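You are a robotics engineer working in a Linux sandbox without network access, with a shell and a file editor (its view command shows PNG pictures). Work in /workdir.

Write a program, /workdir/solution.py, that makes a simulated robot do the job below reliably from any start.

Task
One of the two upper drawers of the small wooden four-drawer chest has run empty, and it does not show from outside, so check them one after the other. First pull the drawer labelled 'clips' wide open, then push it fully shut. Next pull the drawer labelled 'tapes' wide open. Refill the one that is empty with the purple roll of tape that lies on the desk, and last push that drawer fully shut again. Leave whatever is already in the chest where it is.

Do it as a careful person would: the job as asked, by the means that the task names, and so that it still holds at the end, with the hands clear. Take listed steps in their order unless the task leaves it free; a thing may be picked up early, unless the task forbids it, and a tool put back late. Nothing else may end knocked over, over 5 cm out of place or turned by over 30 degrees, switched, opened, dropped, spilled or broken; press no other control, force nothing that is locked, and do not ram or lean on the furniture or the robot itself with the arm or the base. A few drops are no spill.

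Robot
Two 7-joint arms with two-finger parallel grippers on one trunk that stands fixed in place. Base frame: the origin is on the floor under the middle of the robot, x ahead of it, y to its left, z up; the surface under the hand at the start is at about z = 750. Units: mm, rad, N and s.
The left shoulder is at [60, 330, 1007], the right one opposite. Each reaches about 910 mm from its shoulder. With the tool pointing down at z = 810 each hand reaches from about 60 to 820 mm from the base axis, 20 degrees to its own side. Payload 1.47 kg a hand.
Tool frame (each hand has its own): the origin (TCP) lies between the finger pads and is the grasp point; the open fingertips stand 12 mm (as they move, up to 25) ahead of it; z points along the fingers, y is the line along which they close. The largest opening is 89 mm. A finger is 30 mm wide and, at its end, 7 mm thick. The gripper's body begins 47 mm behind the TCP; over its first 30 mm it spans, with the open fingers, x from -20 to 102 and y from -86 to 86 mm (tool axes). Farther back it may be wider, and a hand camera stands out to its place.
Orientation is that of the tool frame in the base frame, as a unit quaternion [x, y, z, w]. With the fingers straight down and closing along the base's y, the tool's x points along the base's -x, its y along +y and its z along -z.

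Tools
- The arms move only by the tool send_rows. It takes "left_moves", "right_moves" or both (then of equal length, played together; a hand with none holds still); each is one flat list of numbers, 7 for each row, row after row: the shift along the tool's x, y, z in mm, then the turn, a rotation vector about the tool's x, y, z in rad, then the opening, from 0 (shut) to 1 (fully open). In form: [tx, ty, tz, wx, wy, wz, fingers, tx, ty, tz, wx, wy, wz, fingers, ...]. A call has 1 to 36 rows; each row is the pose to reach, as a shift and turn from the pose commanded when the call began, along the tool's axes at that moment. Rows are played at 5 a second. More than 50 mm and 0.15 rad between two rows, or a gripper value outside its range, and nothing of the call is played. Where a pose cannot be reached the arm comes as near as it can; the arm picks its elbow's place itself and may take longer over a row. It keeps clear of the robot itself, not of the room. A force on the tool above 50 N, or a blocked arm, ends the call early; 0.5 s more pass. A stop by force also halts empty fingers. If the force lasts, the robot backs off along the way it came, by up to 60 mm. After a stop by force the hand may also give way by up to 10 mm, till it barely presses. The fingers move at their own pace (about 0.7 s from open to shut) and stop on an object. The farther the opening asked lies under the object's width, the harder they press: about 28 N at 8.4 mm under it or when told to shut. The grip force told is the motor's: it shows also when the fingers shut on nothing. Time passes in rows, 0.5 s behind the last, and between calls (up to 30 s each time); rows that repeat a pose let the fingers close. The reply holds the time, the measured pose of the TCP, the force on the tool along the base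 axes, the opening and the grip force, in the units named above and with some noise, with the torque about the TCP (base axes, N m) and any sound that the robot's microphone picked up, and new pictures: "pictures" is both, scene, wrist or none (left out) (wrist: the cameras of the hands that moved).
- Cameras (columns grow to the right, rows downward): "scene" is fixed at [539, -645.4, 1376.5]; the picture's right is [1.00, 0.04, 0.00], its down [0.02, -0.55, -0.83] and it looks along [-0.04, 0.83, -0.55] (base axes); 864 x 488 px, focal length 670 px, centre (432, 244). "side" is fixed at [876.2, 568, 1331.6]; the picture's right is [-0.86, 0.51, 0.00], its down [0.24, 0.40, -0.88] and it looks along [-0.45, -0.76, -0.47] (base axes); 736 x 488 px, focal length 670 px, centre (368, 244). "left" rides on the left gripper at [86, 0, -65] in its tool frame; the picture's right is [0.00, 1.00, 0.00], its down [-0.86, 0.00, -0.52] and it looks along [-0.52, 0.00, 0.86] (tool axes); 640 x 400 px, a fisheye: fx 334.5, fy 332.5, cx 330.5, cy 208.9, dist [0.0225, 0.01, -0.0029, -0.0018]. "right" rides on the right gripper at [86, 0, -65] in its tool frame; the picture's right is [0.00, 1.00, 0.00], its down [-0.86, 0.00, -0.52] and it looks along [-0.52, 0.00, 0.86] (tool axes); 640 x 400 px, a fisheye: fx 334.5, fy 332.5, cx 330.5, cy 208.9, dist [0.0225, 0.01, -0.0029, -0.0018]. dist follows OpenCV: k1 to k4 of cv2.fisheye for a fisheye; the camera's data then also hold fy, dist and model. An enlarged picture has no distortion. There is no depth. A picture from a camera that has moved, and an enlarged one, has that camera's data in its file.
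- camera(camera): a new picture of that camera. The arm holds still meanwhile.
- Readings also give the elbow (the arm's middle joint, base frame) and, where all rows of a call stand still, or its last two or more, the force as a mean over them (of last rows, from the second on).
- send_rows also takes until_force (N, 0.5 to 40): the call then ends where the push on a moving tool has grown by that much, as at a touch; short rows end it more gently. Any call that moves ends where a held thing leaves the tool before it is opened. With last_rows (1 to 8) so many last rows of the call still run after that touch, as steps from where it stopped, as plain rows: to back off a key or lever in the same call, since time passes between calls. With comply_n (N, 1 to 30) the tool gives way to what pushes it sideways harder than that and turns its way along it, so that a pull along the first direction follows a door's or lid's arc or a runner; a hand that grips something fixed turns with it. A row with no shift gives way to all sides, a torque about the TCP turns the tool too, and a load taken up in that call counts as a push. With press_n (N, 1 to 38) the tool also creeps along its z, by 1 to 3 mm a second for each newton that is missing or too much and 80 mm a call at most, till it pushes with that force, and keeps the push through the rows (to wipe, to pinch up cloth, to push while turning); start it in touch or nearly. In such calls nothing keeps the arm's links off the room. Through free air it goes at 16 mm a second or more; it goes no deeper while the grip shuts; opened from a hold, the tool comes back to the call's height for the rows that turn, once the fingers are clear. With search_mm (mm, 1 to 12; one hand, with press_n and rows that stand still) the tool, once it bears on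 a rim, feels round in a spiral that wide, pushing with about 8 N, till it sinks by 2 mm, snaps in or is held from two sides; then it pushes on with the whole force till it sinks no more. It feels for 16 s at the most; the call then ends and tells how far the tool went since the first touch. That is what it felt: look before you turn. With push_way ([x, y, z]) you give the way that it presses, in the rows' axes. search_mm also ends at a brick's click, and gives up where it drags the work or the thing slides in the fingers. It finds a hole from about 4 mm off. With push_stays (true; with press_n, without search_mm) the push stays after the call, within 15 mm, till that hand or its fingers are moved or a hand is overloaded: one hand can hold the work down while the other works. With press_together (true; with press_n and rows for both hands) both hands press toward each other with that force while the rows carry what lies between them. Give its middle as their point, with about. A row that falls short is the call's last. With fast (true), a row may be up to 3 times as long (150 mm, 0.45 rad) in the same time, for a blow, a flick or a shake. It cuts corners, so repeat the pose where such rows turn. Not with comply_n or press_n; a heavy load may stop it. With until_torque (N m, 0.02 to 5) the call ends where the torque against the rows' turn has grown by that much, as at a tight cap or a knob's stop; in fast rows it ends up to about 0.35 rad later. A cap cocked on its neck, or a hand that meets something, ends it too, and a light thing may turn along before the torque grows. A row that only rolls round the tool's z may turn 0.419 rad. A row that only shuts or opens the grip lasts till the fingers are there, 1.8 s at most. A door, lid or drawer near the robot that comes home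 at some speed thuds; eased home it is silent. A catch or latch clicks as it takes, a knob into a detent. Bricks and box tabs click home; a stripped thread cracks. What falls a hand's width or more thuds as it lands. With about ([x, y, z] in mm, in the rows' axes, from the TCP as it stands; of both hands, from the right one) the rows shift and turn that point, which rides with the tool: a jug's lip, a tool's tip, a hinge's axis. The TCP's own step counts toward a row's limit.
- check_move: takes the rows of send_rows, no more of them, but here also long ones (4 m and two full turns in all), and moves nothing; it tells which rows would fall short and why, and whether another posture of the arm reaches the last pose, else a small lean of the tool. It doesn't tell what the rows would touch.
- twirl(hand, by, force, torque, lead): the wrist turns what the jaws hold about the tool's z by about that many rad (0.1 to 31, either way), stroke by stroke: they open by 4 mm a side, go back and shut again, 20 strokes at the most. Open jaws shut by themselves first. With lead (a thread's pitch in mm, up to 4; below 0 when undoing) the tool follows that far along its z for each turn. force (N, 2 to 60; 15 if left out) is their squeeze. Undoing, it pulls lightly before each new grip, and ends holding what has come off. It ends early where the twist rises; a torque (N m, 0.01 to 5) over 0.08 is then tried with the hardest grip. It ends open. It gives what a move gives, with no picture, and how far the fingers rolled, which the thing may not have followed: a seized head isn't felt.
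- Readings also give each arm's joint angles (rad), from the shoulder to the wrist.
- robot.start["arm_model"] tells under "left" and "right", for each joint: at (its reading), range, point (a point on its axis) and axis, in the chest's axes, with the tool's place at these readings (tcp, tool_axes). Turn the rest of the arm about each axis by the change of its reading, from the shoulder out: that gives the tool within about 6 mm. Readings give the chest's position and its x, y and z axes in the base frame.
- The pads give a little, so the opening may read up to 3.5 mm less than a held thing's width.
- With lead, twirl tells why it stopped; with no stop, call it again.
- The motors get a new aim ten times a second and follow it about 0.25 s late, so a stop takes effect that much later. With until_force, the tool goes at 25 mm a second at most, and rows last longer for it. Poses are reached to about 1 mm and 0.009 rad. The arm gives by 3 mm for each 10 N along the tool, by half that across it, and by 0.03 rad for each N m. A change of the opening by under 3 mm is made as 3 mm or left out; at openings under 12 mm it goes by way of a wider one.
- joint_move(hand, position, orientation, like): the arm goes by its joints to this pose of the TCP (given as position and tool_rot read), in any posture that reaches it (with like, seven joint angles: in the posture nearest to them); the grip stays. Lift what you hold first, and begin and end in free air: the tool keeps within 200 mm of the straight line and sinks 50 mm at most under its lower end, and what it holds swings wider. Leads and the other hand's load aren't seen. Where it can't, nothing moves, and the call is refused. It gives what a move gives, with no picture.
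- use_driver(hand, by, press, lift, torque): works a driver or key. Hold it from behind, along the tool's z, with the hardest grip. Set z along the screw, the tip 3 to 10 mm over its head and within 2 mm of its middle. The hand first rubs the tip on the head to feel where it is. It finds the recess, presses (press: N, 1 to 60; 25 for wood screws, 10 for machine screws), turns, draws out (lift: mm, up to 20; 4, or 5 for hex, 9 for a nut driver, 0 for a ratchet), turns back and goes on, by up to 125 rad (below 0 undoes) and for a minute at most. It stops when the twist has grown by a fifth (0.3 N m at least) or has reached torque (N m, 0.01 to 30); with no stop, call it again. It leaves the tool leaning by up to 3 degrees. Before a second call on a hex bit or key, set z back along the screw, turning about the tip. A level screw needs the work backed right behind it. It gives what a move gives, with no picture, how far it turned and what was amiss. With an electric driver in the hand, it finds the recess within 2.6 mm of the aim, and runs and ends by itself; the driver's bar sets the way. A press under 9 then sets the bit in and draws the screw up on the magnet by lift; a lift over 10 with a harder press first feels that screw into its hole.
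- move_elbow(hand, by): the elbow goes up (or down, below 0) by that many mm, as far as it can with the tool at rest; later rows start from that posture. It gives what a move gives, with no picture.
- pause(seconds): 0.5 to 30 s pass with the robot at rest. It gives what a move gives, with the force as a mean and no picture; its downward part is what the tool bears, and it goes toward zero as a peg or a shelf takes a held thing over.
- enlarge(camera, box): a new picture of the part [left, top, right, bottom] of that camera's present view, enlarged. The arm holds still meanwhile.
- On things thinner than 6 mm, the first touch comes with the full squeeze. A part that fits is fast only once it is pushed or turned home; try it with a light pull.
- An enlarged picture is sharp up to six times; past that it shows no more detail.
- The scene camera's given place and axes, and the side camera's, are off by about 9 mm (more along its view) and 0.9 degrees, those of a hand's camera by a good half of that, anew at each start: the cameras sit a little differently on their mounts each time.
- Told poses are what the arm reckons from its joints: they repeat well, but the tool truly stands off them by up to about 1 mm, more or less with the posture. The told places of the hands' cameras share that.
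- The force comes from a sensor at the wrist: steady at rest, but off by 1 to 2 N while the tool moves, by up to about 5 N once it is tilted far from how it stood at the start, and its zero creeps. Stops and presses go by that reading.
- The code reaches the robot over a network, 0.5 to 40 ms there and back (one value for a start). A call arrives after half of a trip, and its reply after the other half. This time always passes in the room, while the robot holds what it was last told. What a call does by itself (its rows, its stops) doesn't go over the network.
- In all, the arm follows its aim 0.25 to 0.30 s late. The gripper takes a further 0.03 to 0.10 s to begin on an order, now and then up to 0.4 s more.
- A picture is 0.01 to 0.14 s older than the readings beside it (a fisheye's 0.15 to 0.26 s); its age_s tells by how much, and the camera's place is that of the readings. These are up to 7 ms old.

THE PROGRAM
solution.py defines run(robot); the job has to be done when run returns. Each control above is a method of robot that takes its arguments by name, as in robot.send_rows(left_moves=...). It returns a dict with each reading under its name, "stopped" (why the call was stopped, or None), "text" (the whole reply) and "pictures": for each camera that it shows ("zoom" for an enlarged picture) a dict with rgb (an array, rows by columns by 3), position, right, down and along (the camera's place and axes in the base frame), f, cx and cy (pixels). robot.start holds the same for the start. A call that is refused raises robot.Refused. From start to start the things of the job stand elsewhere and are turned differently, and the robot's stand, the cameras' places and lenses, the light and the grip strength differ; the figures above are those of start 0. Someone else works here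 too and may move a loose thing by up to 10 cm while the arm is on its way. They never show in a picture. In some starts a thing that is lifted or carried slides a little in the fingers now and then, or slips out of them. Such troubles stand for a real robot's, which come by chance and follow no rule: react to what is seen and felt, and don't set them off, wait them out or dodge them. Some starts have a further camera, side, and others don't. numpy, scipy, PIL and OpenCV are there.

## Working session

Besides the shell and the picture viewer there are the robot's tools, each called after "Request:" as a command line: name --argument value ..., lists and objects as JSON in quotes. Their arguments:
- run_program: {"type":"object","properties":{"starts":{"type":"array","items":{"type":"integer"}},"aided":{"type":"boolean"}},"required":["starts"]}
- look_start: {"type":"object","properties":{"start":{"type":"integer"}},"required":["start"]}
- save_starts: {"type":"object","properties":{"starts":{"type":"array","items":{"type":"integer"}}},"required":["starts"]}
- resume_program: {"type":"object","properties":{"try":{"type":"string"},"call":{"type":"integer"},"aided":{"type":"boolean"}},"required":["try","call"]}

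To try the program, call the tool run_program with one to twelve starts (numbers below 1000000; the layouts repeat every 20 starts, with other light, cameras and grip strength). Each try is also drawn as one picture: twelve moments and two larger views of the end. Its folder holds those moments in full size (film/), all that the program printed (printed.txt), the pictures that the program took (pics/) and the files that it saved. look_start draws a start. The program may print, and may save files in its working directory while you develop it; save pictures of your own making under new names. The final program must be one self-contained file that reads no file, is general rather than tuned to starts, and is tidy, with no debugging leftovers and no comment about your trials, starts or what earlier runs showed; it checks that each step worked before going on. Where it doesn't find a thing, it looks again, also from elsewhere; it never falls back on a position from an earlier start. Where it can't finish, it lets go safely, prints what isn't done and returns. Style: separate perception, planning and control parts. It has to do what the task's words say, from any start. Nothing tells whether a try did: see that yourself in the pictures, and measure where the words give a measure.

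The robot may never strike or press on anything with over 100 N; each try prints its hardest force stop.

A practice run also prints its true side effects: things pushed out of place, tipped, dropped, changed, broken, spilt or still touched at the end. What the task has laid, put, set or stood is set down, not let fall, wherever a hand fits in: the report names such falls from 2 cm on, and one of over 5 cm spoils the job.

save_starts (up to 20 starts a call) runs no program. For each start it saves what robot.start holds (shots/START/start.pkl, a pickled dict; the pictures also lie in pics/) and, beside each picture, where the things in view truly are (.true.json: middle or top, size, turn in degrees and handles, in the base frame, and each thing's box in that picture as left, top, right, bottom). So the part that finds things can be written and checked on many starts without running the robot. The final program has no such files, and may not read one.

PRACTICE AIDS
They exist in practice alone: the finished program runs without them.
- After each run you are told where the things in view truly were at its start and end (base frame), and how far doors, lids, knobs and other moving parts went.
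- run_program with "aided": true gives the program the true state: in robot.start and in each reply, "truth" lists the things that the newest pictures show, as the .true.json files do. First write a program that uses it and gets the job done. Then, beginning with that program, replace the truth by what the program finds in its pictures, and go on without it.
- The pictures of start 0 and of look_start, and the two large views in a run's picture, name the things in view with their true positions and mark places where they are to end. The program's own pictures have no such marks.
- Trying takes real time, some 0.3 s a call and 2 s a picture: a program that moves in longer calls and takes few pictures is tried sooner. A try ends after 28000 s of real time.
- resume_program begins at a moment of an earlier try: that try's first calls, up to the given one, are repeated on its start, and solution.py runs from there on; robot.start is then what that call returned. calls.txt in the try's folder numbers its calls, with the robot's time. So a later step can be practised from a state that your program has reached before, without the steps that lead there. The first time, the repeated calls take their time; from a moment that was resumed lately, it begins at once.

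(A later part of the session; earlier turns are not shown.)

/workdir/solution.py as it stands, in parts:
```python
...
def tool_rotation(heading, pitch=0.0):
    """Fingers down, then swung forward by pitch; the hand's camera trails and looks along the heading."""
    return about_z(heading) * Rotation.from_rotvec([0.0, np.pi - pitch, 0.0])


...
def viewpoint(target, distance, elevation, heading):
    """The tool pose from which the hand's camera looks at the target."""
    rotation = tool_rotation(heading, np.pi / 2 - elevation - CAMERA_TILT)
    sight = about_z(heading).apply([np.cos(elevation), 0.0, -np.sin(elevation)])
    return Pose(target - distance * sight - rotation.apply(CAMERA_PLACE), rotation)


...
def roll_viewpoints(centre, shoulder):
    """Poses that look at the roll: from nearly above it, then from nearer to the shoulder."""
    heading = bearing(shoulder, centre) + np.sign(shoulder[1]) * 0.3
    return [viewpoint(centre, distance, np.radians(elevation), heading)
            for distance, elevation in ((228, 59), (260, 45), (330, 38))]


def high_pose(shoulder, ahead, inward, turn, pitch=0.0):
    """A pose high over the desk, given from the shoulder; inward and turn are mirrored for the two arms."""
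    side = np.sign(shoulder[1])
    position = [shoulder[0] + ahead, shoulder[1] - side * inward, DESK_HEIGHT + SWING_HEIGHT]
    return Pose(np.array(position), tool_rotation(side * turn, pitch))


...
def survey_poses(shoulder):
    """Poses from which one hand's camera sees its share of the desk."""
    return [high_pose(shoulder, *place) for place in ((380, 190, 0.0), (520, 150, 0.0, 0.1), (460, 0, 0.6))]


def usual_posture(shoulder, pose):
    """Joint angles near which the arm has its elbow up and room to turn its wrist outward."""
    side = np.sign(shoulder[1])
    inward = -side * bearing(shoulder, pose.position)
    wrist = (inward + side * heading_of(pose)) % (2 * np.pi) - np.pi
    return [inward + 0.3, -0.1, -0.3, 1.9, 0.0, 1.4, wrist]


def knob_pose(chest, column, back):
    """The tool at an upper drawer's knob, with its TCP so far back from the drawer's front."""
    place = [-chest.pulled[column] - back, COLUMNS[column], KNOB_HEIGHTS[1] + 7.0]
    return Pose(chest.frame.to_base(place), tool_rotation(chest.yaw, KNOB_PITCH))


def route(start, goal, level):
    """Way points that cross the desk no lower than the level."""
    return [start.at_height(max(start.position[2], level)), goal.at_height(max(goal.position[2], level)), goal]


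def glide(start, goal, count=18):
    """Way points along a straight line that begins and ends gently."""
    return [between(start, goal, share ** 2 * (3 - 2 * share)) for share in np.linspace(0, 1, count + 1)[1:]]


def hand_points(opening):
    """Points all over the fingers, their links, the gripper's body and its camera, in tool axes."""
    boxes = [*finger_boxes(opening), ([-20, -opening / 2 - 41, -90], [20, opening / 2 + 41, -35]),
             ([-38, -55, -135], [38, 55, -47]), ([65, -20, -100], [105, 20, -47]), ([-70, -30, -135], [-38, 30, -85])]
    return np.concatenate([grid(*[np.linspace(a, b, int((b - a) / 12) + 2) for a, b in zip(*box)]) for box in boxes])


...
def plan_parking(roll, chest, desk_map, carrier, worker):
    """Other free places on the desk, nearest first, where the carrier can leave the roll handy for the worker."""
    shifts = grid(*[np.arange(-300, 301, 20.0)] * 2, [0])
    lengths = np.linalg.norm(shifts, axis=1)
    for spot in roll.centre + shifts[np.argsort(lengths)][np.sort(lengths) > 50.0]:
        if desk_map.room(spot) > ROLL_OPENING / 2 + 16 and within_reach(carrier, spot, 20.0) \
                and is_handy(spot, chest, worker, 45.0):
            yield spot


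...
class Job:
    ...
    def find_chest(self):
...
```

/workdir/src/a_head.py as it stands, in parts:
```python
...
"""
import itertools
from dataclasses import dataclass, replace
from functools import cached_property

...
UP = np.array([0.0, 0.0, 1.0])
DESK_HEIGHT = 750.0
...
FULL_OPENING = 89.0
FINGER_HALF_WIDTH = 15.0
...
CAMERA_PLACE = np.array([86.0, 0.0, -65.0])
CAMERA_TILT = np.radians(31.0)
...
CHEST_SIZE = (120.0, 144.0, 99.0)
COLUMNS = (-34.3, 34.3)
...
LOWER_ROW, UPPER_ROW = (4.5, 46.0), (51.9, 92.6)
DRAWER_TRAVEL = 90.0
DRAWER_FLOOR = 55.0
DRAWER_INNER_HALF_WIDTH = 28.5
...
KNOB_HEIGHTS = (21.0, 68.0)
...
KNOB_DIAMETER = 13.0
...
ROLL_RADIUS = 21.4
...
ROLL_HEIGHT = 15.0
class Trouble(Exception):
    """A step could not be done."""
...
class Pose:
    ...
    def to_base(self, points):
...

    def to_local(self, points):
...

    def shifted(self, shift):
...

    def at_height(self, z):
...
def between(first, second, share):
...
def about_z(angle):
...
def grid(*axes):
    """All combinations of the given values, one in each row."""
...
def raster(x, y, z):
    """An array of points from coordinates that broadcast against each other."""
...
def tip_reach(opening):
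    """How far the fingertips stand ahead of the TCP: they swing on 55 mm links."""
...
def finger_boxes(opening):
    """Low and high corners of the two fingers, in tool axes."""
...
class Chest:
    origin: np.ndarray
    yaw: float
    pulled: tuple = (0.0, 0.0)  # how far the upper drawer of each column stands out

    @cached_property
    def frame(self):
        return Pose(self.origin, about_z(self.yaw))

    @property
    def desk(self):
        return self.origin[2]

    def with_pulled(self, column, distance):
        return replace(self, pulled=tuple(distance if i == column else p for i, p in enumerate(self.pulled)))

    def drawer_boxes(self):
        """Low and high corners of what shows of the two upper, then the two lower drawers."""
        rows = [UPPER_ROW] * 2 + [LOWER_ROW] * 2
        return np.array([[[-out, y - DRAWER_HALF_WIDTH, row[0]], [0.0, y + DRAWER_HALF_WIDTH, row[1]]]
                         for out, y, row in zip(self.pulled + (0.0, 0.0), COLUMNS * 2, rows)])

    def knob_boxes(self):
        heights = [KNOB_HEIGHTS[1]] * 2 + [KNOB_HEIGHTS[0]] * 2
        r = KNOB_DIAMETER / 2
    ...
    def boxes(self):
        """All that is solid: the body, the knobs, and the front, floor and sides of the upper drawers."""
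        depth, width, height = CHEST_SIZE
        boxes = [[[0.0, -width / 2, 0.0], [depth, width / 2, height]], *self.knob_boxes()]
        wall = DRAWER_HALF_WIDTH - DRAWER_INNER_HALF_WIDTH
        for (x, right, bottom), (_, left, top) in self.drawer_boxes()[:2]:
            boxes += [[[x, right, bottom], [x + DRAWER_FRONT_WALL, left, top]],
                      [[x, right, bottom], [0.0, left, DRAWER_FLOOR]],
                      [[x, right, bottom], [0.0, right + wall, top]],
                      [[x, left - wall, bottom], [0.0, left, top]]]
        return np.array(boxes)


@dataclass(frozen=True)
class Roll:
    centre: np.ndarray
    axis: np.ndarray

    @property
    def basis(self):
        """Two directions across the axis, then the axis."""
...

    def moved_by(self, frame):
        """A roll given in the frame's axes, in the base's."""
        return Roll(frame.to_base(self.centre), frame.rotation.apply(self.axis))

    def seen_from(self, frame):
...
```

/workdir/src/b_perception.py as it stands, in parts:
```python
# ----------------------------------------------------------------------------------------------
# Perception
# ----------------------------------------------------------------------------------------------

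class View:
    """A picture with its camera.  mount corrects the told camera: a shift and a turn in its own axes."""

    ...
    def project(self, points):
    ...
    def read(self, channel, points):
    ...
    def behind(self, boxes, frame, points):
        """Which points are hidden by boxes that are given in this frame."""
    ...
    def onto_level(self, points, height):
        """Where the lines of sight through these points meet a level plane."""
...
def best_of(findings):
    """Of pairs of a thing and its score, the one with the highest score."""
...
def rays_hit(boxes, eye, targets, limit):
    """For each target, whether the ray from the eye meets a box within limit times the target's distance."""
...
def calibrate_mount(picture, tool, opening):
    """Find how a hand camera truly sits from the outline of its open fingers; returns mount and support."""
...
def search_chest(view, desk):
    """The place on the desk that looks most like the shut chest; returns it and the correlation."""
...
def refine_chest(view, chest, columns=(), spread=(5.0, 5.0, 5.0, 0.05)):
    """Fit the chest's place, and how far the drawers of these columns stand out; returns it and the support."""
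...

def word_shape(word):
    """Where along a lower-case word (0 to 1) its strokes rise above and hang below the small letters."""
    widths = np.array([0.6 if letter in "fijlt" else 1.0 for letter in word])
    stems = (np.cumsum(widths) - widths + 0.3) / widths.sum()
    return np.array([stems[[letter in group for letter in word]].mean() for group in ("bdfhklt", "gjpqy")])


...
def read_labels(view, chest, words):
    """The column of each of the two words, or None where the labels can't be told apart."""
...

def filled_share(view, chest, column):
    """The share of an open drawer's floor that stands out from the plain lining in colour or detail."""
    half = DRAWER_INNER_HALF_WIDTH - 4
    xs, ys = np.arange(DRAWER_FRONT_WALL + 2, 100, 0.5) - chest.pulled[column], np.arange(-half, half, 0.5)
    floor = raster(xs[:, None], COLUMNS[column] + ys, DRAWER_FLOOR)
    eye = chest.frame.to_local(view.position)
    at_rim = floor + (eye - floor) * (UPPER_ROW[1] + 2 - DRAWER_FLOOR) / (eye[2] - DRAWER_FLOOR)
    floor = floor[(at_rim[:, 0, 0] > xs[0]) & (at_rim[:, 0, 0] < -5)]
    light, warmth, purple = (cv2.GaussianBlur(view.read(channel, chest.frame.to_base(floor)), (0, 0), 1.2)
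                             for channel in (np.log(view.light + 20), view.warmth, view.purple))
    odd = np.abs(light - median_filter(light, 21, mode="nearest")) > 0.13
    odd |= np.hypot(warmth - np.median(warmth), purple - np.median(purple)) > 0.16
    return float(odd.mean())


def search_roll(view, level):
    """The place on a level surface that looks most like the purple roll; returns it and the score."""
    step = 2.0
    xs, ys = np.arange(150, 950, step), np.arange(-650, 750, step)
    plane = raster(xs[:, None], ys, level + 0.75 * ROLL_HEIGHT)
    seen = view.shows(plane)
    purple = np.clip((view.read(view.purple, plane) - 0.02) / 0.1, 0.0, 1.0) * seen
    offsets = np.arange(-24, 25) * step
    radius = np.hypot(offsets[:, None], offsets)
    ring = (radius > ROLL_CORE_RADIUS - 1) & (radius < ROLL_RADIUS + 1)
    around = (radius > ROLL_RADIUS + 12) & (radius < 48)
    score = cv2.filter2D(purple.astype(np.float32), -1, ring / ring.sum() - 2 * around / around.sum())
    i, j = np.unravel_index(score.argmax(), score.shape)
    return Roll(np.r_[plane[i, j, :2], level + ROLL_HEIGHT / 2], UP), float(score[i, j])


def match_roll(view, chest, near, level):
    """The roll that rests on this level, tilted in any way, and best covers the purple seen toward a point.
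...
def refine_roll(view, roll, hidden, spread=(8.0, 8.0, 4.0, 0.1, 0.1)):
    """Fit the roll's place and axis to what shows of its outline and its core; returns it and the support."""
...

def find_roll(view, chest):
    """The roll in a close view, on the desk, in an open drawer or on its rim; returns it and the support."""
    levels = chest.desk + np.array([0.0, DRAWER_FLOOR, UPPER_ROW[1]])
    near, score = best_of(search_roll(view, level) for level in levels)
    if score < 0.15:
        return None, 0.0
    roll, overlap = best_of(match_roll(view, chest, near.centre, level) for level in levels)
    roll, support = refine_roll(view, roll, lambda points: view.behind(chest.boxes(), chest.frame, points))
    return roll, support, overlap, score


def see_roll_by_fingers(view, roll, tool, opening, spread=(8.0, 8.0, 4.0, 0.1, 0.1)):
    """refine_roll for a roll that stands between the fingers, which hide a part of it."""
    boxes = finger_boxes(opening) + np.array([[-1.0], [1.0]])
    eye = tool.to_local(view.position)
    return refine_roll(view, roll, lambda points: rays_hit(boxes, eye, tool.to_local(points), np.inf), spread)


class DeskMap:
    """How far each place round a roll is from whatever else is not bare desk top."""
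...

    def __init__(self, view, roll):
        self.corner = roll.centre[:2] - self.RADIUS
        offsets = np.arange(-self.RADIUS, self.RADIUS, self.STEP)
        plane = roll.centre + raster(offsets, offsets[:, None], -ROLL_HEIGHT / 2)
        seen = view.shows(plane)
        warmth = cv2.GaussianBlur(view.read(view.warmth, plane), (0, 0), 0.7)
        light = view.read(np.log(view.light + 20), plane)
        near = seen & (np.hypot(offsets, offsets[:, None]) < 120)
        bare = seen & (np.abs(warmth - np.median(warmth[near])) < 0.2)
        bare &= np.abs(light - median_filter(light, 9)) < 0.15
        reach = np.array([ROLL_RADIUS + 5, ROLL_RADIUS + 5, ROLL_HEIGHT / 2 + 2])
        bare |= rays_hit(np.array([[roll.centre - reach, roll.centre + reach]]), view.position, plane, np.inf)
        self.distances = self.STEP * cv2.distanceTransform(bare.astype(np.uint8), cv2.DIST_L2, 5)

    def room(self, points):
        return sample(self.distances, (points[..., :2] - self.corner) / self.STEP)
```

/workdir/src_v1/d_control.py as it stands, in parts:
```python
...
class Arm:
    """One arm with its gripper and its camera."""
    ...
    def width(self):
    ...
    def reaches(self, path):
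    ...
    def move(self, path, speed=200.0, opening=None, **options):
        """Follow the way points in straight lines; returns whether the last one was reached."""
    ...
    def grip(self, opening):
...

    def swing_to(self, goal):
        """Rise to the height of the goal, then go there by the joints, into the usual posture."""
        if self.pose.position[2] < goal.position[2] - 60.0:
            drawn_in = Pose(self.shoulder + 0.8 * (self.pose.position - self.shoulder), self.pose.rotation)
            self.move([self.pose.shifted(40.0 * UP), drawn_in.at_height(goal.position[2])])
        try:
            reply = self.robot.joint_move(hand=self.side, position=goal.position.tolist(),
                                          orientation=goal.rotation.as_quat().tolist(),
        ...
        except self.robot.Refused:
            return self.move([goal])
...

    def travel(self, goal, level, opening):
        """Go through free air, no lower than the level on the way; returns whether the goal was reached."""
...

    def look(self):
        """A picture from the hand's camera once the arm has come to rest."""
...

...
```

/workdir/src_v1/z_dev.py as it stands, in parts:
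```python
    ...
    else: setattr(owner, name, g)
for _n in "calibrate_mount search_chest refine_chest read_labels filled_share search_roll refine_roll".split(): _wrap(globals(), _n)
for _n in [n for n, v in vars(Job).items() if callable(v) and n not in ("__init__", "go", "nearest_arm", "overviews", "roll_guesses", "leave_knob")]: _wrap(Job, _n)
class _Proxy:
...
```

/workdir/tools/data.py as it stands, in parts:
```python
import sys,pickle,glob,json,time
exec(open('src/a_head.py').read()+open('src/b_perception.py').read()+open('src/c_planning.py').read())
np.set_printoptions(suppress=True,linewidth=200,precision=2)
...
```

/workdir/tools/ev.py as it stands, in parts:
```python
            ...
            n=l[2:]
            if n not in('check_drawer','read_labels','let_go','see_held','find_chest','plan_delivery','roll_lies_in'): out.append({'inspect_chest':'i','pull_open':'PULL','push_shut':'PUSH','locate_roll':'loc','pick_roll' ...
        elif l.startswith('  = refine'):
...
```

```bash
cd /workdir && python3 - <<'E'
a=open('src/a_head.py').read()
a=a.replace('''        return np.array(boxes)

''','''        return np.array(boxes)

    def holds(self, column, roll):
        """Whether the roll lies in that upper drawer, low enough for it to shut."""
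        local = roll.seen_from(self.frame)
        x, y, _ = local.centre
        return (x > -self.pulled[column] and abs(y - COLUMNS[column]) < DRAWER_INNER_HALF_WIDTH
                and local.lowest > LOWER_ROW[1] and local.highest < UPPER_ROW[1] - 3.0)

''')
a=a.replace('''    def moved_by(self, frame):''','''    def lies_flat_on(self, level):
        return self.tilt < np.radians(20.0) and abs(self.centre[2] - ROLL_HEIGHT / 2 - level) < 10.0

    def moved_by(self, frame):''')
open('src/a_head.py','w').write(a)

b=open('src/b_perception.py').read()
old=b[b.index('def find_roll('):b.index('def see_roll_by_fingers')]
b=b.replace(old,'''def find_roll(view, chest):
    """The roll in a close view, however it lies on the desk, in an open drawer or on its rim; or None."""
    levels = chest.desk + np.array([0.0, DRAWER_FLOOR, UPPER_ROW[1]])
    near, _ = best_of(search_roll(view, level) for level in levels)
    roll, overlap = best_of(match_roll(view, chest, near.centre, level) for level in levels)
    roll, support = refine_roll(view, roll, lambda points: view.behind(chest.boxes(), chest.frame, points))
    if overlap < 0.5 or support < 0.4:
        return None
    for level in levels:
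        if roll.lies_flat_on(level):
            return Roll(view.onto_level(roll.centre, level + ROLL_HEIGHT / 2), UP)
    return roll


''')
b=b.replace('''def word_shape(word):''','''def still_stands(view, chest):
    """Whether the view shows the chest and its drawers where they were last measured."""
    seen, support = refine_chest(view, chest)
    return support > 0.45 and np.linalg.norm((seen.origin - chest.origin)[:2]) < 7.0


def word_shape(word):''')
old=b[b.index('def filled_share('):b.index('def search_roll')]
new=old.replace('def filled_share(','def looks_empty(').replace(
 '"""The share of an open drawer\'s floor that stands out from the plain lining in colour or detail."""',
 '"""Whether next to nothing on an open drawer\'s floor stands out from the lining in colour or detail."""').replace(
 'return float(odd.mean())','return bool(odd.mean() < 0.06)')
b=b.replace(old,new)
b=b.replace('''    def __init__(self, view, roll):
        self.corner = roll.centre[:2] - self.RADIUS
        offsets = np.arange(-self.RADIUS, self.RADIUS, self.STEP)
        plane = roll.centre + raster(offsets, offsets[:, None], -ROLL_HEIGHT / 2)
''','''    def __init__(self, view, roll, desk):
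        self.corner = roll.centre[:2] - self.RADIUS
        offsets = np.arange(-self.RADIUS, self.RADIUS, self.STEP)
        plane = raster(roll.centre[0] + offsets, roll.centre[1] + offsets[:, None], desk)
''')
open('src/b_perception.py','w').write(b)
E
cat > src/c_planning.py <<'E'
# ----------------------------------------------------------------------------------------------
# Planning
# ----------------------------------------------------------------------------------------------

CLEAR_HEIGHT = 135.0  # of the TCP over the desk: the hand and the roll in it then pass over the chest
CARRY_LIFT = 35.0
SWING_HEIGHT = 340.0
UPRIGHT_REACH = 705.0  # from the shoulder, measured level, with the fingers straight down
KNOB_PITCH = np.radians(25.0)
KNOB_GRIP_BACK, KNOB_TOUCH_BACK = 27.0, 39.0  # from a drawer's front to the TCP
KNOB_OPENING, ROLL_OPENING, NARROW_OPENING, RELEASE_OPENING = 31.0, 66.0, 52.0, 47.0
DRAWER_MIDDLE = 48.0  # from an open drawer's front to where the fingers have most room in it


@dataclass(frozen=True)
class Grasp:
    pose: Pose
    opening: float


@dataclass(frozen=True)
class Delivery:
    """How the roll is taken, and how the hand enters the drawer: its heading, its lean, and from how far aside."""
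    grasp: Grasp
    heading: float
    lean: float
    aside: float


def tool_rotation(heading, pitch=0.0):
    """Fingers down, then swung forward by pitch; the hand's camera trails and looks along the heading."""
    return about_z(heading) * Rotation.from_rotvec([0.0, np.pi - pitch, 0.0])


def bearing(start, end):
    return np.arctan2(end[1] - start[1], end[0] - start[0])


def heading_of(pose):
    left = pose.rotation.apply([0, 1, 0])
    return np.arctan2(-left[0], left[1])


def viewpoint(target, distance, elevation, heading):
    """The tool pose from which the hand's camera looks at the target."""
    rotation = tool_rotation(heading, np.pi / 2 - elevation - CAMERA_TILT)
    sight = about_z(heading).apply([np.cos(elevation), 0.0, -np.sin(elevation)])
    return Pose(target - distance * sight - rotation.apply(CAMERA_PLACE), rotation)


def front_viewpoint(chest):
    return viewpoint(chest.frame.to_base([0, 0, 50]), 190.0, np.radians(36.0), chest.yaw)


def inside_viewpoint(chest, column):
    return viewpoint(chest.frame.to_base([5, COLUMNS[column], 90]), 200.0, np.radians(47.0), chest.yaw)


def roll_viewpoints(centre, shoulder):
    """Poses that look at the roll: from nearly above it, then from nearer to the shoulder."""
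    heading = bearing(shoulder, centre) + np.sign(shoulder[1]) * 0.3
    return [viewpoint(centre, distance, np.radians(elevation), heading)
            for distance, elevation in ((228, 59), (260, 45), (330, 38))]


def high_pose(shoulder, ahead, inward, turn, pitch=0.0):
    """A pose high over the desk, given from the shoulder; inward and turn are mirrored for the two arms."""
    side = np.sign(shoulder[1])
    position = [shoulder[0] + ahead, shoulder[1] - side * inward, DESK_HEIGHT + SWING_HEIGHT]
    return Pose(np.array(position), tool_rotation(side * turn, pitch))


def rest_pose(shoulder):
    return high_pose(shoulder, 240, -230, 1.4)


def survey_poses(shoulder):
    """Poses from which one hand's camera sees its share of the desk."""
    return [high_pose(shoulder, *place) for place in ((380, 190, 0.0), (520, 150, 0.0, 0.1), (460, 0, 0.6))]


def usual_posture(shoulder, pose):
    """Joint angles near which the arm has its elbow up and room to turn its wrist outward."""
    side = np.sign(shoulder[1])
    inward = -side * bearing(shoulder, pose.position)
    wrist = (inward + side * heading_of(pose)) % (2 * np.pi) - np.pi
    return [inward + 0.3, -0.1, -0.3, 1.9, 0.0, 1.4, wrist]


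def knob_pose(chest, column, back):
    """The tool at an upper drawer's knob, with its TCP so far back from the drawer's front."""
    place = [-chest.pulled[column] - back, COLUMNS[column], KNOB_HEIGHTS[1] + 7.0]
    return Pose(chest.frame.to_base(place), tool_rotation(chest.yaw, KNOB_PITCH))


def route(start, goal, level):
    """Way points that cross the desk no lower than the level."""
    return [start.at_height(max(start.position[2], level)), goal.at_height(max(goal.position[2], level)), goal]


def glide(start, goal, count=18):
    """Way points along a straight line that begins and ends gently."""
    return [between(start, goal, share ** 2 * (3 - 2 * share)) for share in np.linspace(0, 1, count + 1)[1:]]


def backed_off(pose, distance):
    return Pose(pose.to_base([0, 0, -distance]), pose.rotation)


def hand_points(opening):
    """Points all over the fingers, their links, the gripper's body and its camera, in tool axes."""
    fingers = [(*box, 6.0) for box in finger_boxes(opening)]
    rest = [([-20, -opening / 2 - 41, -90], [20, opening / 2 + 41, -35], 12.0), ([-38, -55, -135], [38, 55, -47], 12.0),
            ([65, -20, -100], [105, 20, -47], 12.0), ([-70, -30, -135], [-38, 30, -85], 12.0)]
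    return np.concatenate([grid(*[np.linspace(a, b, int((b - a) / step) + 2) for a, b in zip(low, high)])
                           for low, high, step in fingers + rest])


def loaded_hand_points(opening):
    """hand_points and the rim of a roll between the fingertips."""
    roll = Roll(np.array([0.0, 0.0, tip_reach(2 * ROLL_RADIUS)]), UP)
    return np.concatenate([hand_points(opening), roll.centre + ROLL_RADIUS * roll.radial])


def distance_to(chest, points):
    local, boxes = chest.frame.to_local(points)[:, None], chest.boxes()
    return np.linalg.norm(np.maximum(np.maximum(boxes[:, 0] - local, local - boxes[:, 1]), 0.0), axis=-1).min()


def clearance(pose, points, chest):
    """How near these points of the hand come to the chest on the way to a pose along the fingers."""
    return min(distance_to(chest, backed_off(pose, back).to_base(points)) for back in np.arange(0, 111, 22))


def grasp_pose(roll, heading, lean=0.0):
    """The tool astride the roll, with the fingertips past its middle but clear of what it rests on."""
    rotation = tool_rotation(heading, lean)
    tips = max(roll.centre[2] - 9.0, roll.lowest + 4.5 + FINGER_HALF_WIDTH * np.sin(lean))
    return Pose(np.r_[roll.centre[:2], tips] - rotation.apply([0, 0, tip_reach(2 * ROLL_RADIUS)]), rotation)


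def cheapest_first(options):
    return [option for _, option in sorted(options, key=lambda entry: entry[0])]


def plan_grasps(roll, chest, shoulder, desk_map=None, lean=0.0):
    """Grasps of a roll that lies flat on the desk, clear of the chest; those with most room come first."""
    side = np.sign(shoulder[1])
    outward = bearing(shoulder, roll.centre)
    wanted = outward if lean else chest.yaw + side * np.pi / 3
    points = loaded_hand_points(ROLL_OPENING)
    feet = grid([-FINGER_HALF_WIDTH, 0, FINGER_HALF_WIDTH], np.array([-1, 1]) * (ROLL_OPENING / 2 + 4), [20])
    options = []
    for heading in outward + side * np.radians(np.arange(15, 180, 15)):
        pose = grasp_pose(roll, heading, lean)
        if clearance(pose, points, chest) > 6.0:
            room = 15.0 if desk_map is None else min(desk_map.room(pose.to_base(feet)).min(), 15.0)
            options.append((abs(heading - wanted) - room, Grasp(pose, ROLL_OPENING)))
    return cheapest_first(options)


def plan_tight_grasps(roll, chest, shoulder):
    """Grasps across a roll that is tilted or caught on the chest; those with most room come first."""
    points = hand_points(NARROW_OPENING)
    options = []
    for heading in chest.yaw + np.sign(shoulder[1]) * np.radians(np.arange(0, 180, 10)):
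        centred = grasp_pose(roll, heading)
        askew = abs(centred.rotation.apply([0, 1, 0]) @ roll.axis)
        for shift in grid([-9, -6, -3, 0, 3, 6, 9], [-2, 0, 2], [0]) if askew < 0.25 else ():
            pose = Pose(centred.to_base(shift), centred.rotation)
            room = clearance(pose, points, chest)
            if room > 0.5:
                cost = 10.0 * askew + 0.2 * np.linalg.norm(shift) - min(room, 4.0)
                options.append((cost, Grasp(pose, NARROW_OPENING)))
    return cheapest_first(options)


def within_reach(shoulder, point, margin=0.0):
    return np.linalg.norm((point - shoulder)[:2]) < UPRIGHT_REACH - margin


def is_handy(roll, chest, shoulder, margin):
    """Whether that arm can take the roll with its fingers straight down, whichever drawer is open."""
    opened = replace(chest, pulled=(DRAWER_TRAVEL + margin,) * 2)
    return (roll.lies_flat_on(chest.desk) and within_reach(shoulder, roll.centre, 2 * margin)
            and bool(plan_grasps(roll, opened, shoulder)))


def parking_spots(roll, chest, desk_map, carrier, worker):
    """Other free places on the desk, nearest first, where the carrier can leave the roll handy for the worker."""
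    shifts = grid(*[np.arange(-300, 301, 20.0)] * 2, [0])
    lengths = np.linalg.norm(shifts, axis=1)
    for spot in np.r_[roll.centre[:2], chest.desk] + shifts[np.argsort(lengths)][np.sort(lengths) > 50.0]:
        if (desk_map.room(spot) > ROLL_OPENING / 2 + 16.0 and within_reach(carrier, spot, 20.0)
                and is_handy(Roll(spot + ROLL_HEIGHT / 2 * UP, UP), chest, worker, 45.0)):
            yield spot


def setting_pose(rotation, held, foot):
    """The tool pose that holds the roll over the foot, with its lowest point just clear of it."""
    turned = held.moved_by(Pose(np.zeros(3), rotation))
    return Pose(foot - np.r_[turned.centre[:2], turned.lowest - 1.5], rotation)


def levelling_rotation(pose, roll):
    """The tool's rotation, leaned where needed so that the roll in it will tip flat when it is let go."""
    upper_end = roll.axis * np.sign(roll.axis @ (UP + pose.rotation.apply([0.1, 0, 0])))
    turn = np.cross(upper_end, UP)
    lean = np.clip(roll.tilt - np.radians(50.0), 0.0, np.radians(35.0))
    return Rotation.from_rotvec(lean * turn / (np.linalg.norm(turn) + 1e-9)) * pose.rotation


def plan_moves(roll, chest, desk_map, carrier, worker):
    """Ways to lay the roll flat and handy somewhere else: a grasp, the spot and the tool's pose there."""
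    if roll.lies_flat_on(chest.desk):
        grasps = [grasp for lean in (0.0, 0.35) for grasp in plan_grasps(roll, chest, carrier, desk_map, lean)]
    else:
        grasps = plan_tight_grasps(roll, chest, carrier)[:10]
    points = hand_points(RELEASE_OPENING)
    for spot in itertools.islice(parking_spots(roll, chest, desk_map, carrier, worker), 4 if grasps else 0):
        for grasp in grasps:
            parked = setting_pose(levelling_rotation(grasp.pose, roll), roll.seen_from(grasp.pose), spot)
            if clearance(parked, points, chest) > 10.0:
                yield grasp, spot, parked


def plan_deliveries(roll, chest, column, desk_map, shoulder):
    """Ways to take a roll from the desk into an open drawer, the fingers closing along the drawer."""
    heading = chest.yaw + np.sign(shoulder[1]) * np.pi / 2
    near_side = np.copysign(60.0, chest.frame.to_local(roll.centre)[1] - COLUMNS[column])
    grasps = plan_grasps(roll, chest, shoulder, desk_map) if roll.lies_flat_on(chest.desk) else []
    return [Delivery(grasp, heading, lean, aside)
            for grasp, lean, aside in itertools.product(grasps, (0.0, 0.08, 0.16), (near_side, 0.0))]


def entry_route(chest, column, held, delivery):
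    """Way points beside an open drawer, over it, just over its rim, and with the held roll on its floor.

    They cross a side wall squarely: a roll that falls on it can be taken again along the drawer.
    """
    foot = chest.frame.to_base([DRAWER_MIDDLE - chest.pulled[column], COLUMNS[column], DRAWER_FLOOR])
    leaning = Rotation.from_rotvec(chest.frame.rotation.apply([0, -delivery.lean, 0]))
    inside = setting_pose(leaning * tool_rotation(delivery.heading), held, foot)
    over = inside.at_height(chest.desk + CLEAR_HEIGHT)
    beside = over.shifted(chest.frame.rotation.apply([0, delivery.aside, 0]))
    return [beside, over, inside.shifted((UPPER_ROW[1] + 7.0 - DRAWER_FLOOR) * UP), inside]


def carry_route(start, goal, chest, desk_map):
    """Way points to the goal: low over bare desk, and higher from where the chest or clutter comes near."""
    points = loaded_hand_points(2 * ROLL_RADIUS)
    low = [between(start, goal, share).at_height(start.position[2]) for share in np.linspace(0, 1, 30)]
    for pose, following in zip(low, low[1:]):
        if distance_to(chest, following.to_base(points)) < 15.0 or desk_map.room(following.position) < 30.0:
            return [pose, *route(pose, goal, chest.desk + CLEAR_HEIGHT)]
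    return [low[-1], goal]


E
cat > src/e_job.py <<'E'
# ----------------------------------------------------------------------------------------------
# The job
# ----------------------------------------------------------------------------------------------

LABELS = ("clips", "tapes")
ATTEMPTS = 3
ROLL_ATTEMPTS = 10


class Job:
    """The steps of the job.  The worker is the arm nearest to the chest."""

    def __init__(self, robot):
        self.robot = robot
        self.arms = [Arm(robot, side) for side in ("left", "right")]
        self.worker = self.chest = self.desk_map = None
        self.roll = None  # where it was last seen or let go
        self.held = None  # how it sits in the fingers, in tool axes
        self.columns = {}  # by label
        self.empty = {}  # by label, for the drawers looked into
        self.target = None  # the column to refill

    @property
    def level(self):
        return (DESK_HEIGHT if self.chest is None else self.chest.desk) + CLEAR_HEIGHT

    def nearest_arm(self, point):
        return min(self.arms, key=lambda arm: np.linalg.norm(point - arm.shoulder))

    def go(self, arm, goal, opening=FULL_OPENING):
        """Take one hand to the goal, with the other out of its way; returns whether it got there."""
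        for other in self.arms:
            if other is not arm:
                other.rest()
        return arm.travel(goal, self.level, opening)

    # Looking

    def overviews(self):
        """New views of the desk: from the fixed cameras, then from several places of each hand."""
        for arm in self.arms:
            arm.rest()
        for name in ("scene", "side"):
            if name in self.robot.start["pictures"]:
                yield View(self.robot.camera(camera=name)["pictures"][name])
        for arm in self.arms[::-1]:
            for pose in survey_poses(arm.shoulder):
                if self.go(arm, pose):
                    yield arm.look()

    def look_round(self):
        """Find the roll roughly, and the chest with its labels."""
        pictures = self.robot.start["pictures"]
        views = [arm.view_of(pictures[arm.side]) for arm in self.arms]
        fixed = [View(pictures[name]) for name in ("scene", "side") if name in pictures]
        roll, score = best_of(search_roll(view, DESK_HEIGHT) for view in views + fixed)
        self.roll = roll if score > LEAST_ROLL_SCORE else None
        first = best_of(search_chest(view, DESK_HEIGHT) for view in views)
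        for chest, score in itertools.chain([first], (search_chest(view, DESK_HEIGHT) for view in self.overviews())):
            if score > 0.6:
                self.chest, self.worker = chest, self.nearest_arm(chest.origin)
                with suppress(Trouble):
                    return self.identify_drawers()
        raise Trouble("no chest with these labels was found")

    def inspect_chest(self, column=None):
        """Measure the chest anew, from the front or from over the open drawer of this column; returns the view."""
        columns = (0, 1) if column is None else (column,)
        misses = 0
        for _ in range(ATTEMPTS + 2):
            pose = front_viewpoint(self.chest) if column is None else inside_viewpoint(self.chest, column)
            self.go(self.worker, pose.shifted(misses * self.chest.frame.rotation.apply([-30, 0, 25])))
            view = self.worker.look()
            chest = find_chest(view, self.chest, columns)
            if chest is None:
                misses += 1
                continue
            shift, self.chest = np.linalg.norm(chest.origin - self.chest.origin), chest
            if shift < 12.0:
                return view
            misses = 0
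        raise Trouble("the chest can't be made out")

    def identify_drawers(self):
        view = self.inspect_chest()
        for _ in range(ATTEMPTS):
            fronts = self.chest.frame.to_base(grid([0], [-80, 80], [-10, CHEST_SIZE[2] + 10]))
            self.columns = read_labels(self.worker.look_closer(view, fronts), self.chest, LABELS)
            if self.columns:
                return
            self.go(self.worker, self.worker.pose.shifted(self.chest.frame.rotation.apply([-25, 10, 0])))
            view = self.worker.look()
        raise Trouble("the labels can't be read")

    def roll_guesses(self):
        if self.roll is not None:
            yield self.roll
        for view in self.overviews():
            roll, score = search_roll(view, self.chest.desk)
            if score > LEAST_ROLL_SCORE:
                yield roll

    def locate_roll(self):
        """Measure the roll and the desk round it from close by; returns the arm that did so, or None."""
        for guess in self.roll_guesses():
            for _ in range(ATTEMPTS):
                reached = within_reach(self.worker.shoulder, guess.centre)
                arm = self.worker if reached else self.nearest_arm(guess.centre)
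                if not any(self.go(arm, pose) for pose in roll_viewpoints(guess.centre, arm.shoulder)):
                    break
                view = arm.look()
                roll = find_roll(view, self.chest)
                if roll is None:
                    break
                if np.linalg.norm(roll.centre - guess.centre) < 45.0:
                    self.roll = roll
                    if self.desk_map is None or roll.lies_flat_on(self.chest.desk):
                        self.desk_map = DeskMap(view, roll, self.chest.desk)
                    return arm
                guess = roll
        return None

    def see_held(self, arm):
        """Measure how the roll sits in the fingers now; returns the view."""
        view = arm.look()
        tool = arm.measured_pose
        seen, support = see_roll_by_fingers(view, self.held.moved_by(tool), tool, arm.width)
        if support > 0.5:
            self.held = seen.seen_from(tool)
        return view

    # Drawers

    def leave_knob(self):
        arm = self.worker
        arm.move([arm.pose.shifted(self.chest.frame.rotation.apply([-18, 0, 6]))], speed=80.0)

    def pull_open(self, column):
        """Pull an upper drawer out to its stop; returns the view into it."""
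        arm = self.worker
        for _ in range(ATTEMPTS):
            if not self.go(arm, knob_pose(self.chest, column, KNOB_GRIP_BACK + 25.0), KNOB_OPENING):
                raise Trouble("the knob is out of reach")
            if arm.move([knob_pose(self.chest, column, KNOB_GRIP_BACK)], until_force=5.0):
                arm.grip(0.0)
                if arm.holds(KNOB_DIAMETER):
                    opened = self.chest.with_pulled(column, DRAWER_TRAVEL)
                    arm.move(glide(arm.pose, knob_pose(opened, column, KNOB_GRIP_BACK + 1.0)))
                arm.grip(KNOB_OPENING)
            self.leave_knob()
            view = self.inspect_chest(column)
            if self.chest.pulled[column] > DRAWER_TRAVEL - 4.0:
                return view
        raise Trouble("the drawer doesn't come wide open")

    def push_shut(self, column):
        """Push an upper drawer home by its knob, with the fingers shut."""
        arm = self.worker
        for attempt in range(ATTEMPTS):
            if not self.go(arm, knob_pose(self.chest, column, KNOB_TOUCH_BACK + 12.0), 0.0):
                raise Trouble("the knob is out of reach")
            shut = self.chest.with_pulled(column, 0.0)
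            if arm.move(glide(arm.pose, knob_pose(shut, column, KNOB_TOUCH_BACK + 4.0))):
                arm.move([knob_pose(shut, column, KNOB_TOUCH_BACK - 2.5 - 2.0 * attempt)], speed=4.0)
            self.leave_knob()
            self.inspect_chest()
            if self.chest.pulled[column] < 1.0:
                return
        raise Trouble("the drawer doesn't shut")

    def check_drawer(self, label):
        column = self.columns[label]
        view = self.pull_open(column)
        self.empty[label] = looks_empty(view, self.chest, column)

    # The roll

    def pick_roll(self, arm, grasp):
        """Take the roll, if a last look shows it still there, and lift it a little; returns whether it is held."""
        above = backed_off(grasp.pose, CLEAR_HEIGHT - 25.0)
        near = backed_off(grasp.pose, 15.0 + self.roll.highest - self.roll.lowest)
        if not self.go(arm, above, grasp.opening):
            return False
        if arm.move([near]):
            seen, support = see_roll_by_fingers(arm.look(), self.roll, arm.measured_pose, arm.width)
            shift = (seen.centre - self.roll.centre) * [1, 1, 0]
            pose = grasp.pose.shifted(shift)
            if support > 0.4 and np.linalg.norm(shift) < 6.0 and arm.move([pose], until_force=4.0):
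                self.held = self.roll.seen_from(grasp.pose)
                arm.grip(0.0)
                if not arm.holds_roll:
                    arm.grip(grasp.opening)
                elif arm.move([pose.shifted(CARRY_LIFT * UP)], speed=80.0) and arm.holds_roll:
                    return True
        self.let_go(arm)
        return False

    def let_go(self, arm):
        """Release the roll, unless it has slipped out before, and rise clear."""
        if arm.holds_roll:
            arm.grip(RELEASE_OPENING)
        if self.held is not None:
            place = self.held.moved_by(arm.pose).centre
            self.roll, self.held = Roll(np.r_[place[:2], self.chest.desk + ROLL_HEIGHT / 2], UP), None
        arm.move([arm.pose.at_height(max(self.level, arm.pose.position[2] + 40.0))], speed=80.0)

    def set_on_desk(self, arm, spot, rotation):
        foot = np.r_[spot[:2], self.chest.desk]
        if arm.holds_roll:
            above = setting_pose(rotation, self.held, foot + CARRY_LIFT * UP)
            arm.move(carry_route(arm.pose, above, self.chest, self.desk_map), speed=120.0)
        if arm.holds_roll:
            self.see_held(arm)
            arm.lower_roll(setting_pose(rotation, self.held, foot))
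        self.let_go(arm)

    def set_in_drawer(self, delivery):
        """Lower the held roll to the open drawer's floor; returns whether it got there."""
        arm = self.worker
        beside, over, at_rim, _ = entry_route(self.chest, self.target, self.held, delivery)
        arm.move([*carry_route(arm.pose, beside, self.chest, self.desk_map), over, at_rim], speed=120.0)
        for _ in range(ATTEMPTS):
            if not (arm.holds_roll and still_stands(self.see_held(arm), self.chest)):
                break
            _, _, at_rim, inside = entry_route(self.chest, self.target, self.held, delivery)
            if arm.move([at_rim]) and arm.lower_roll(inside):
                return True
            arm.move([at_rim], speed=60.0)
        return False

    def deliver(self):
        """Try to take the roll from the desk into the open drawer; returns whether there was a way to try."""
        arm = self.worker
        for delivery in plan_deliveries(self.roll, self.chest, self.target, self.desk_map, arm.shoulder):
            pose = delivery.grasp.pose
            entry = entry_route(self.chest, self.target, self.roll.seen_from(pose), delivery)
            if not arm.reaches([*route(arm.pose, pose, self.level), pose.at_height(self.level), *entry]):
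                continue
            if self.pick_roll(arm, delivery.grasp):
                if self.set_in_drawer(delivery):
                    self.let_go(arm)
                else:
                    self.set_on_desk(arm, self.roll.centre, pose.rotation)
                self.roll = find_roll(self.inspect_chest(self.target), self.chest) or self.roll
            return True
        return False

    def move_roll(self, arm):
        """Try to lay the roll flat where the worker can take it; returns whether there was a way to try."""
        for grasp, spot, parked in plan_moves(self.roll, self.chest, self.desk_map, arm.shoulder, self.worker.shoulder):
            if arm.reaches(route(arm.pose, grasp.pose, self.level) + route(grasp.pose, parked, self.level)):
                if self.pick_roll(arm, grasp):
                    self.set_on_desk(arm, spot, parked.rotation)
                return True
        return False

    def roll_is_handy(self):
        return self.roll is not None and is_handy(self.roll, self.chest, self.worker.shoulder, 10.0)

    def clear_the_way(self):
        """Move the roll aside if it lies out of the worker's reach or where an open drawer would cover it."""
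        if self.roll_is_handy():
            return
        for _ in range(ATTEMPTS):
            arm = self.locate_roll()
            if arm is None or self.roll_is_handy() or not self.move_roll(arm) or self.roll_is_handy():
                break
        self.inspect_chest()

    def uncover_roll(self):
        """Shut the empty drawer for a while, as it hides the roll or keeps the hand from it."""
        if not looks_empty(self.inspect_chest(self.target), self.chest, self.target):
            raise Trouble("the roll is caught in the drawer")
        self.push_shut(self.target)
        arm = self.locate_roll()
        if arm is None or not self.move_roll(arm):
            raise Trouble("the purple roll can't be found or reached")
        self.clear_the_way()
        self.inspect_chest()
        self.pull_open(self.target)

    def refill(self):
        first, second = LABELS
        if not any(self.empty.values()):
            raise Trouble("neither drawer looks empty")
        self.target = self.columns[second if self.empty[second] else first]
        if not self.empty[second]:
            self.push_shut(self.columns[second])
            self.pull_open(self.target)
        for _ in range(ROLL_ATTEMPTS):
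            arm = self.locate_roll()
            if arm is None:
                self.uncover_roll()
            elif not self.chest.holds(self.target, self.roll):
                if not (arm is self.worker and self.deliver() or self.move_roll(arm)):
                    self.uncover_roll()
            if self.chest.holds(self.target, self.roll):
                return
        raise Trouble("the roll doesn't get into the drawer")

    def withdraw(self):
        """Let go of whatever is held, the roll only once it is down, and take both hands clear."""
        for arm in self.arms:
            with suppress(self.robot.Refused):
                if arm.holds_roll:
                    self.set_on_desk(arm, self.desk_map.middle, arm.pose.rotation)
                elif arm.holds(KNOB_DIAMETER):
                    arm.grip(KNOB_OPENING)
                    self.leave_knob()
                arm.rest()


def run(robot):
    job = Job(robot)
    steps = [
        ("find the chest", job.look_round),
        ("clear the way of the drawers", job.clear_the_way),
        ("pull 'clips' open", lambda: job.check_drawer("clips")),
        ("push 'clips' shut", lambda: job.push_shut(job.columns["clips"])),
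        ("pull 'tapes' open", lambda: job.check_drawer("tapes")),
        ("put the roll into the empty drawer", job.refill),
        ("push that drawer shut", lambda: job.push_shut(job.target)),
    ]
    for number, (_, step) in enumerate(steps):
        try:
            step()
        except (Trouble, robot.Refused) as trouble:
            print(f"Stopped: {trouble}. Not done: {'; '.join(name for name, _ in steps[number:])}.")
            break
    else:
        print("Done.")
    job.withdraw()
E
python3 - <<'E'
a=open('/workdir/src/a_head.py').read()
a=a.replace('import itertools\n','import itertools\nfrom contextlib import suppress\n')
open('/workdir/src/a_head.py','w').write(a)
b=open('/workdir/src/b_perception.py').read()
b=b.replace('''# ----------------------------------------------------------------------------------------------

class View:''','''# ----------------------------------------------------------------------------------------------

LEAST_ROLL_SCORE = 0.22


class View:''')
b=b.replace('''def still_stands(''','''def find_chest(view, last, columns):
    """The chest in a close view, sought first where it last stood; or None."""
    chest, support = refine_chest(view, last, columns)
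    if support < 0.7:
        found, score = search_chest(view, last.desk)
        if score > 0.5:
            chest, support = refine_chest(view, found, (0, 1))
    return chest if support >= 0.7 else None


def still_stands(''')
b=b.replace('''def see_roll_by_fingers(view, roll, tool, opening, spread=(8.0, 8.0, 4.0, 0.1, 0.1)):''','''def see_roll_by_fingers(view, roll, tool, opening):''')
b=b.replace('''    return refine_roll(view, roll, lambda points: rays_hit(boxes, eye, tool.to_local(points), np.inf), spread)''',
'''    return refine_roll(view, roll, lambda points: rays_hit(boxes, eye, tool.to_local(points), np.inf),
                       spread=(6.0, 6.0, 6.0, 0.3, 0.3))''')
b=b.replace('''        self.corner = roll.centre[:2] - self.RADIUS
''','''        self.middle = roll.centre[:2]
''').replace('''(points[..., :2] - self.corner) / self.STEP''','''(points[..., :2] - self.middle + self.RADIUS) / self.STEP''')
b=b.replace("raster(roll.centre[0] + offsets, roll.centre[1] + offsets[:, None], desk)","raster(self.middle[0] + offsets, self.middle[1] + offsets[:, None], desk)")
open('/workdir/src/b_perception.py','w').write(b)
d=open('/workdir/src/d_control.py').read()
d=d.replace('''    @property
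    def holds_roll(self):
        return self.opening == 0.0 and abs(self.width - 2 * ROLL_RADIUS) < 5.0
''','''    @property
    def holds_roll(self):
        return self.holds(2 * ROLL_RADIUS)

    def holds(self, width):
        """Whether the fingers, told to shut, have stopped on something of about this width."""
        return self.opening == 0.0 and abs(self.width - width) < 4.0
''')
d=d.replace('''    def swing_to(self, goal):''','''    def lower_roll(self, goal):
        """Go down till the goal or a touch; returns whether the roll, still held, is as good as there."""
        if self.holds_roll:
            self.move([goal], until_force=3.0)
        return self.holds_roll and self.pose.position[2] < goal.position[2] + 6.0

    def swing_to(self, goal):''')
old=d[d.index('    def look(self):'):]
d=d.replace(old,'''    def view_of(self, picture):
        """The view in a picture of the present moment; open fingers in it also show how the camera sits."""
        if self.width > FULL_OPENING - 2.0 and self.mount_support < 0.85:
            mount, support = calibrate_mount(picture, self.measured_pose, self.width)
            if support > max(self.mount_support, 0.5):
                self.mount, self.mount_support = mount, support
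        return View(picture, self.mount)

    def look(self):
        """A view from the hand's camera once the arm has come to rest."""
        self.readings = self.robot.pause(seconds=0.5)
        return self.view_of(self.robot.camera(camera=self.side)["pictures"][self.side])

    def look_closer(self, view, points):
        """An enlarged view of the part of the present one that holds these points."""
        pixels = view.project(points)
        box = np.clip([pixels.min(axis=0), pixels.max(axis=0)], 0, view.rgb.shape[1::-1])
        reply = self.robot.enlarge(camera=self.side, box=[int(v) for v in box.ravel()])
        return View(reply["pictures"]["zoom"], self.mount)


''')
open('/workdir/src/d_control.py','w').write(d)
z=open('/workdir/src/z_dev.py').read()
z=z.replace('"calibrate_mount search_chest refine_chest read_labels filled_share search_roll refine_roll"','"calibrate_mount search_chest refine_chest read_labels looks_empty search_roll refine_roll match_roll find_roll still_stands"')
z=z.replace('"roll_guesses", "leave_knob")','"roll_guesses", "leave_knob", "roll_is_handy")')
open('/workdir/src/z_dev.py','w').write(z)
e=open('/workdir/tools/ev.py').read()
e=e.replace("'find_chest','plan_delivery','roll_lies_in')","'look_round','identify_drawers')").replace("'move_roll_aside':'aside'","'move_roll':'move','set_in_drawer':'in'")
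open('/workdir/tools/ev.py','w').write(e)
E
./mk.sh; grep -h " w " runs/010_start1/trace.txt | awk '{print $1,$2,$(NF-12)}' | head -0; grep -h "send r" runs/010_start1/trace.txt | sed -n '3,40p' | cut -c1-90
```

```text
1426 solution.py
    #10 t15.5 send r [ 673.5 -139.8  825.2] w 30.4 F [-0.2  0.   0.2] [ 0.6  0.6 -0.3  1.9
    #11 t16.7 send r [ 673.5 -139.9  825.3] w 12.9 F [0.  0.  0.2] [ 0.6  0.6 -0.3  1.9  0
    #12 t20.8 send r [ 583.2 -140.1  825.4] w 12.9 F [1.2 0.3 0. ] [ 0.9  0.4 -0.5  2.3 -0
    #13 t21.8 send r [ 583.2 -140.1  825.3] w 30.7 F [0.  0.3 0. ] [ 0.9  0.4 -0.5  2.3 -0
    #14 t22.7 send r [ 565.  -139.8  831.3] w 30.7 F [-0.3 -0.1 -0.1] [ 0.9  0.3 -0.6  2.3
    #16 t24.5 send r [ 666.9 -139.8  940.6] w 88.8 F [ 0.  -0.2  0.1] [ 0.7  0.5 -0.5  1.6
    #20 t27.6 send r [ 561.2 -141.3  825.9] w 0.0 F [-0.1 -0.2  0.1] [ 1.   0.3 -0.6  2.3 
    #21 t31.9 send r [ 659.8 -140.5  825.6] w 0.0 F [-0.2  0.  -0.1] [ 0.6  0.5 -0.3  2.  
    #22 t34.3 send r [ 665.3 -140.6  825.5] w 0.0 F [-2.5 -0.7 -0.1] [ 0.6  0.5 -0.3  1.9 
    #23 t35.2 send r [ 647.3 -139.9  831.1] w 0.0 F [-0.2  0.4  0. ] [ 0.7  0.5 -0.3  2.  
    #25 t37.2 send r [ 654.  -107.1  886.4] w 88.8 F [-0.2  0.1 -0.1] [ 0.7  0.4 -0.4  1.9
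    #29 t41.4 send r [650.2 -73.7 825.5] w 30.7 F [-0.2  0.1 -0.1] [ 0.8  0.6 -0.4  1.9 -0
    #30 t43.0 send r [675.6 -73.9 825.5] w 30.7 F [-0.1  0.1  0. ] [ 0.7  0.6 -0.3  1.8  0
    #31 t43.9 send r [675.6 -73.7 825.6] w 12.9 F [-0.2  0.7  0.3] [ 0.7  0.6 -0.3  1.8  0
    #32 t48.0 send r [585.4 -75.3 825.6] w 12.9 F [ 0.2 -0.6  0.1] [ 1.   0.4 -0.5  2.1 -0
    #33 t49.0 send r [585.4 -75.2 825.6] w 30.7 F [-0.1  0.1 -0.1] [ 1.   0.4 -0.5  2.1 -0
    #34 t50.0 send r [567.  -76.1 831. ] w 30.7 F [-0.4  0.1  0. ] [ 1.   0.4 -0.5  2.2 -0
    #36 t51.7 send r [669.9 -74.3 940.7] w 88.4 F [-0.1 -0.6 -0.3] [ 0.7  0.6 -0.4  1.4  0
    #40 t56.2 send r [438.4 135.8 887.1] w 88.4 F [-0.2  0.  -0.1] [ 1.   0.5 -0.2  1.6  0
    #46 t60.6 send r [465.5 153.4 887.8] w 65.7 F [-0.2 -0.3  0. ] [ 1.2  0.7 -0.4  1.4  0
    #47 t61.5 send r [465.4 152.9 808.4] w 65.7 F [-0.2 -0.2  0.8] [ 1.2  0.8 -0.4  1.5  0
    #50 t65.2 send r [463.4 153.5 778.9] w 65.7 F [-0.1  0.  -0.2] [ 1.2  0.8 -0.4  1.5  0
    #51 t66.8 send r [463.3 153.5 778.7] w 42.9 F [ 0.   0.  -0.1] [ 1.2  0.8 -0.4  1.5  0
    #52 t68.0 send r [463.6 153.5 813.4] w 42.9 F [-0.1  0.  -0.4] [ 1.2  0.8 -0.4  1.5  0
    #53 t71.8 send r [659.8 -74.6 885.5] w 42.9 F [-0.1 -0.3 -0.5] [ 0.8  0.8 -0.6  1.3  0
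    #56 t75.7 send r [660.9 -74.3 836.3] w 42.9 F [-0.4 -0.1  0. ] [ 0.8  0.8 -0.6  1.3  0
    #57 t76.7 send r [660.8 -74.3 836.5] w 47.2 F [-0.4 -0.1  0. ] [ 0.8  0.8 -0.6  1.3  0
    #58 t78.0 send r [660.9 -74.2 885.6] w 47.2 F [-0.2  0.   0. ] [ 0.8  0.8 -0.6  1.2  0
    #60 t81.2 send r [670.2 -74.  940.9] w 88.4 F [-0.1  0.  -0.2] [ 0.7  0.6 -0.4  1.4  0
    #64 t84.6 send r [563.  -76.  825.6] w 0.0 F [ 0.  -0.1 -0.2] [ 1.   0.4 -0.5  2.2 -0.
    #65 t88.8 send r [660.8 -74.1 825.3] w 0.0 F [-0.3  0.  -0.2] [ 0.7  0.6 -0.3  1.8 -0.
    #66 t91.1 send r [667.  -74.  825.3] w 0.0 F [-2.6  0.4  0. ] [ 0.7  0.6 -0.3  1.8 -0.
    #67 t92.0 send r [649.9 -74.2 831.6] w 0.0 F [-0.1  0.  -0.4] [ 0.8  0.6 -0.3  1.9 -0.
    #69 t94.0 send r [ 655.1 -107.1  885.8] w 88.8 F [ 0.   0.  -0.1] [ 0.7  0.4 -0.3  1.9
    #72 t98.6 send r [ 536.9 -152.5 1089.5] w 88.8 F [-0.1  0.1 -0.3] [ 0.8 -0.2 -0.3  2. 
```

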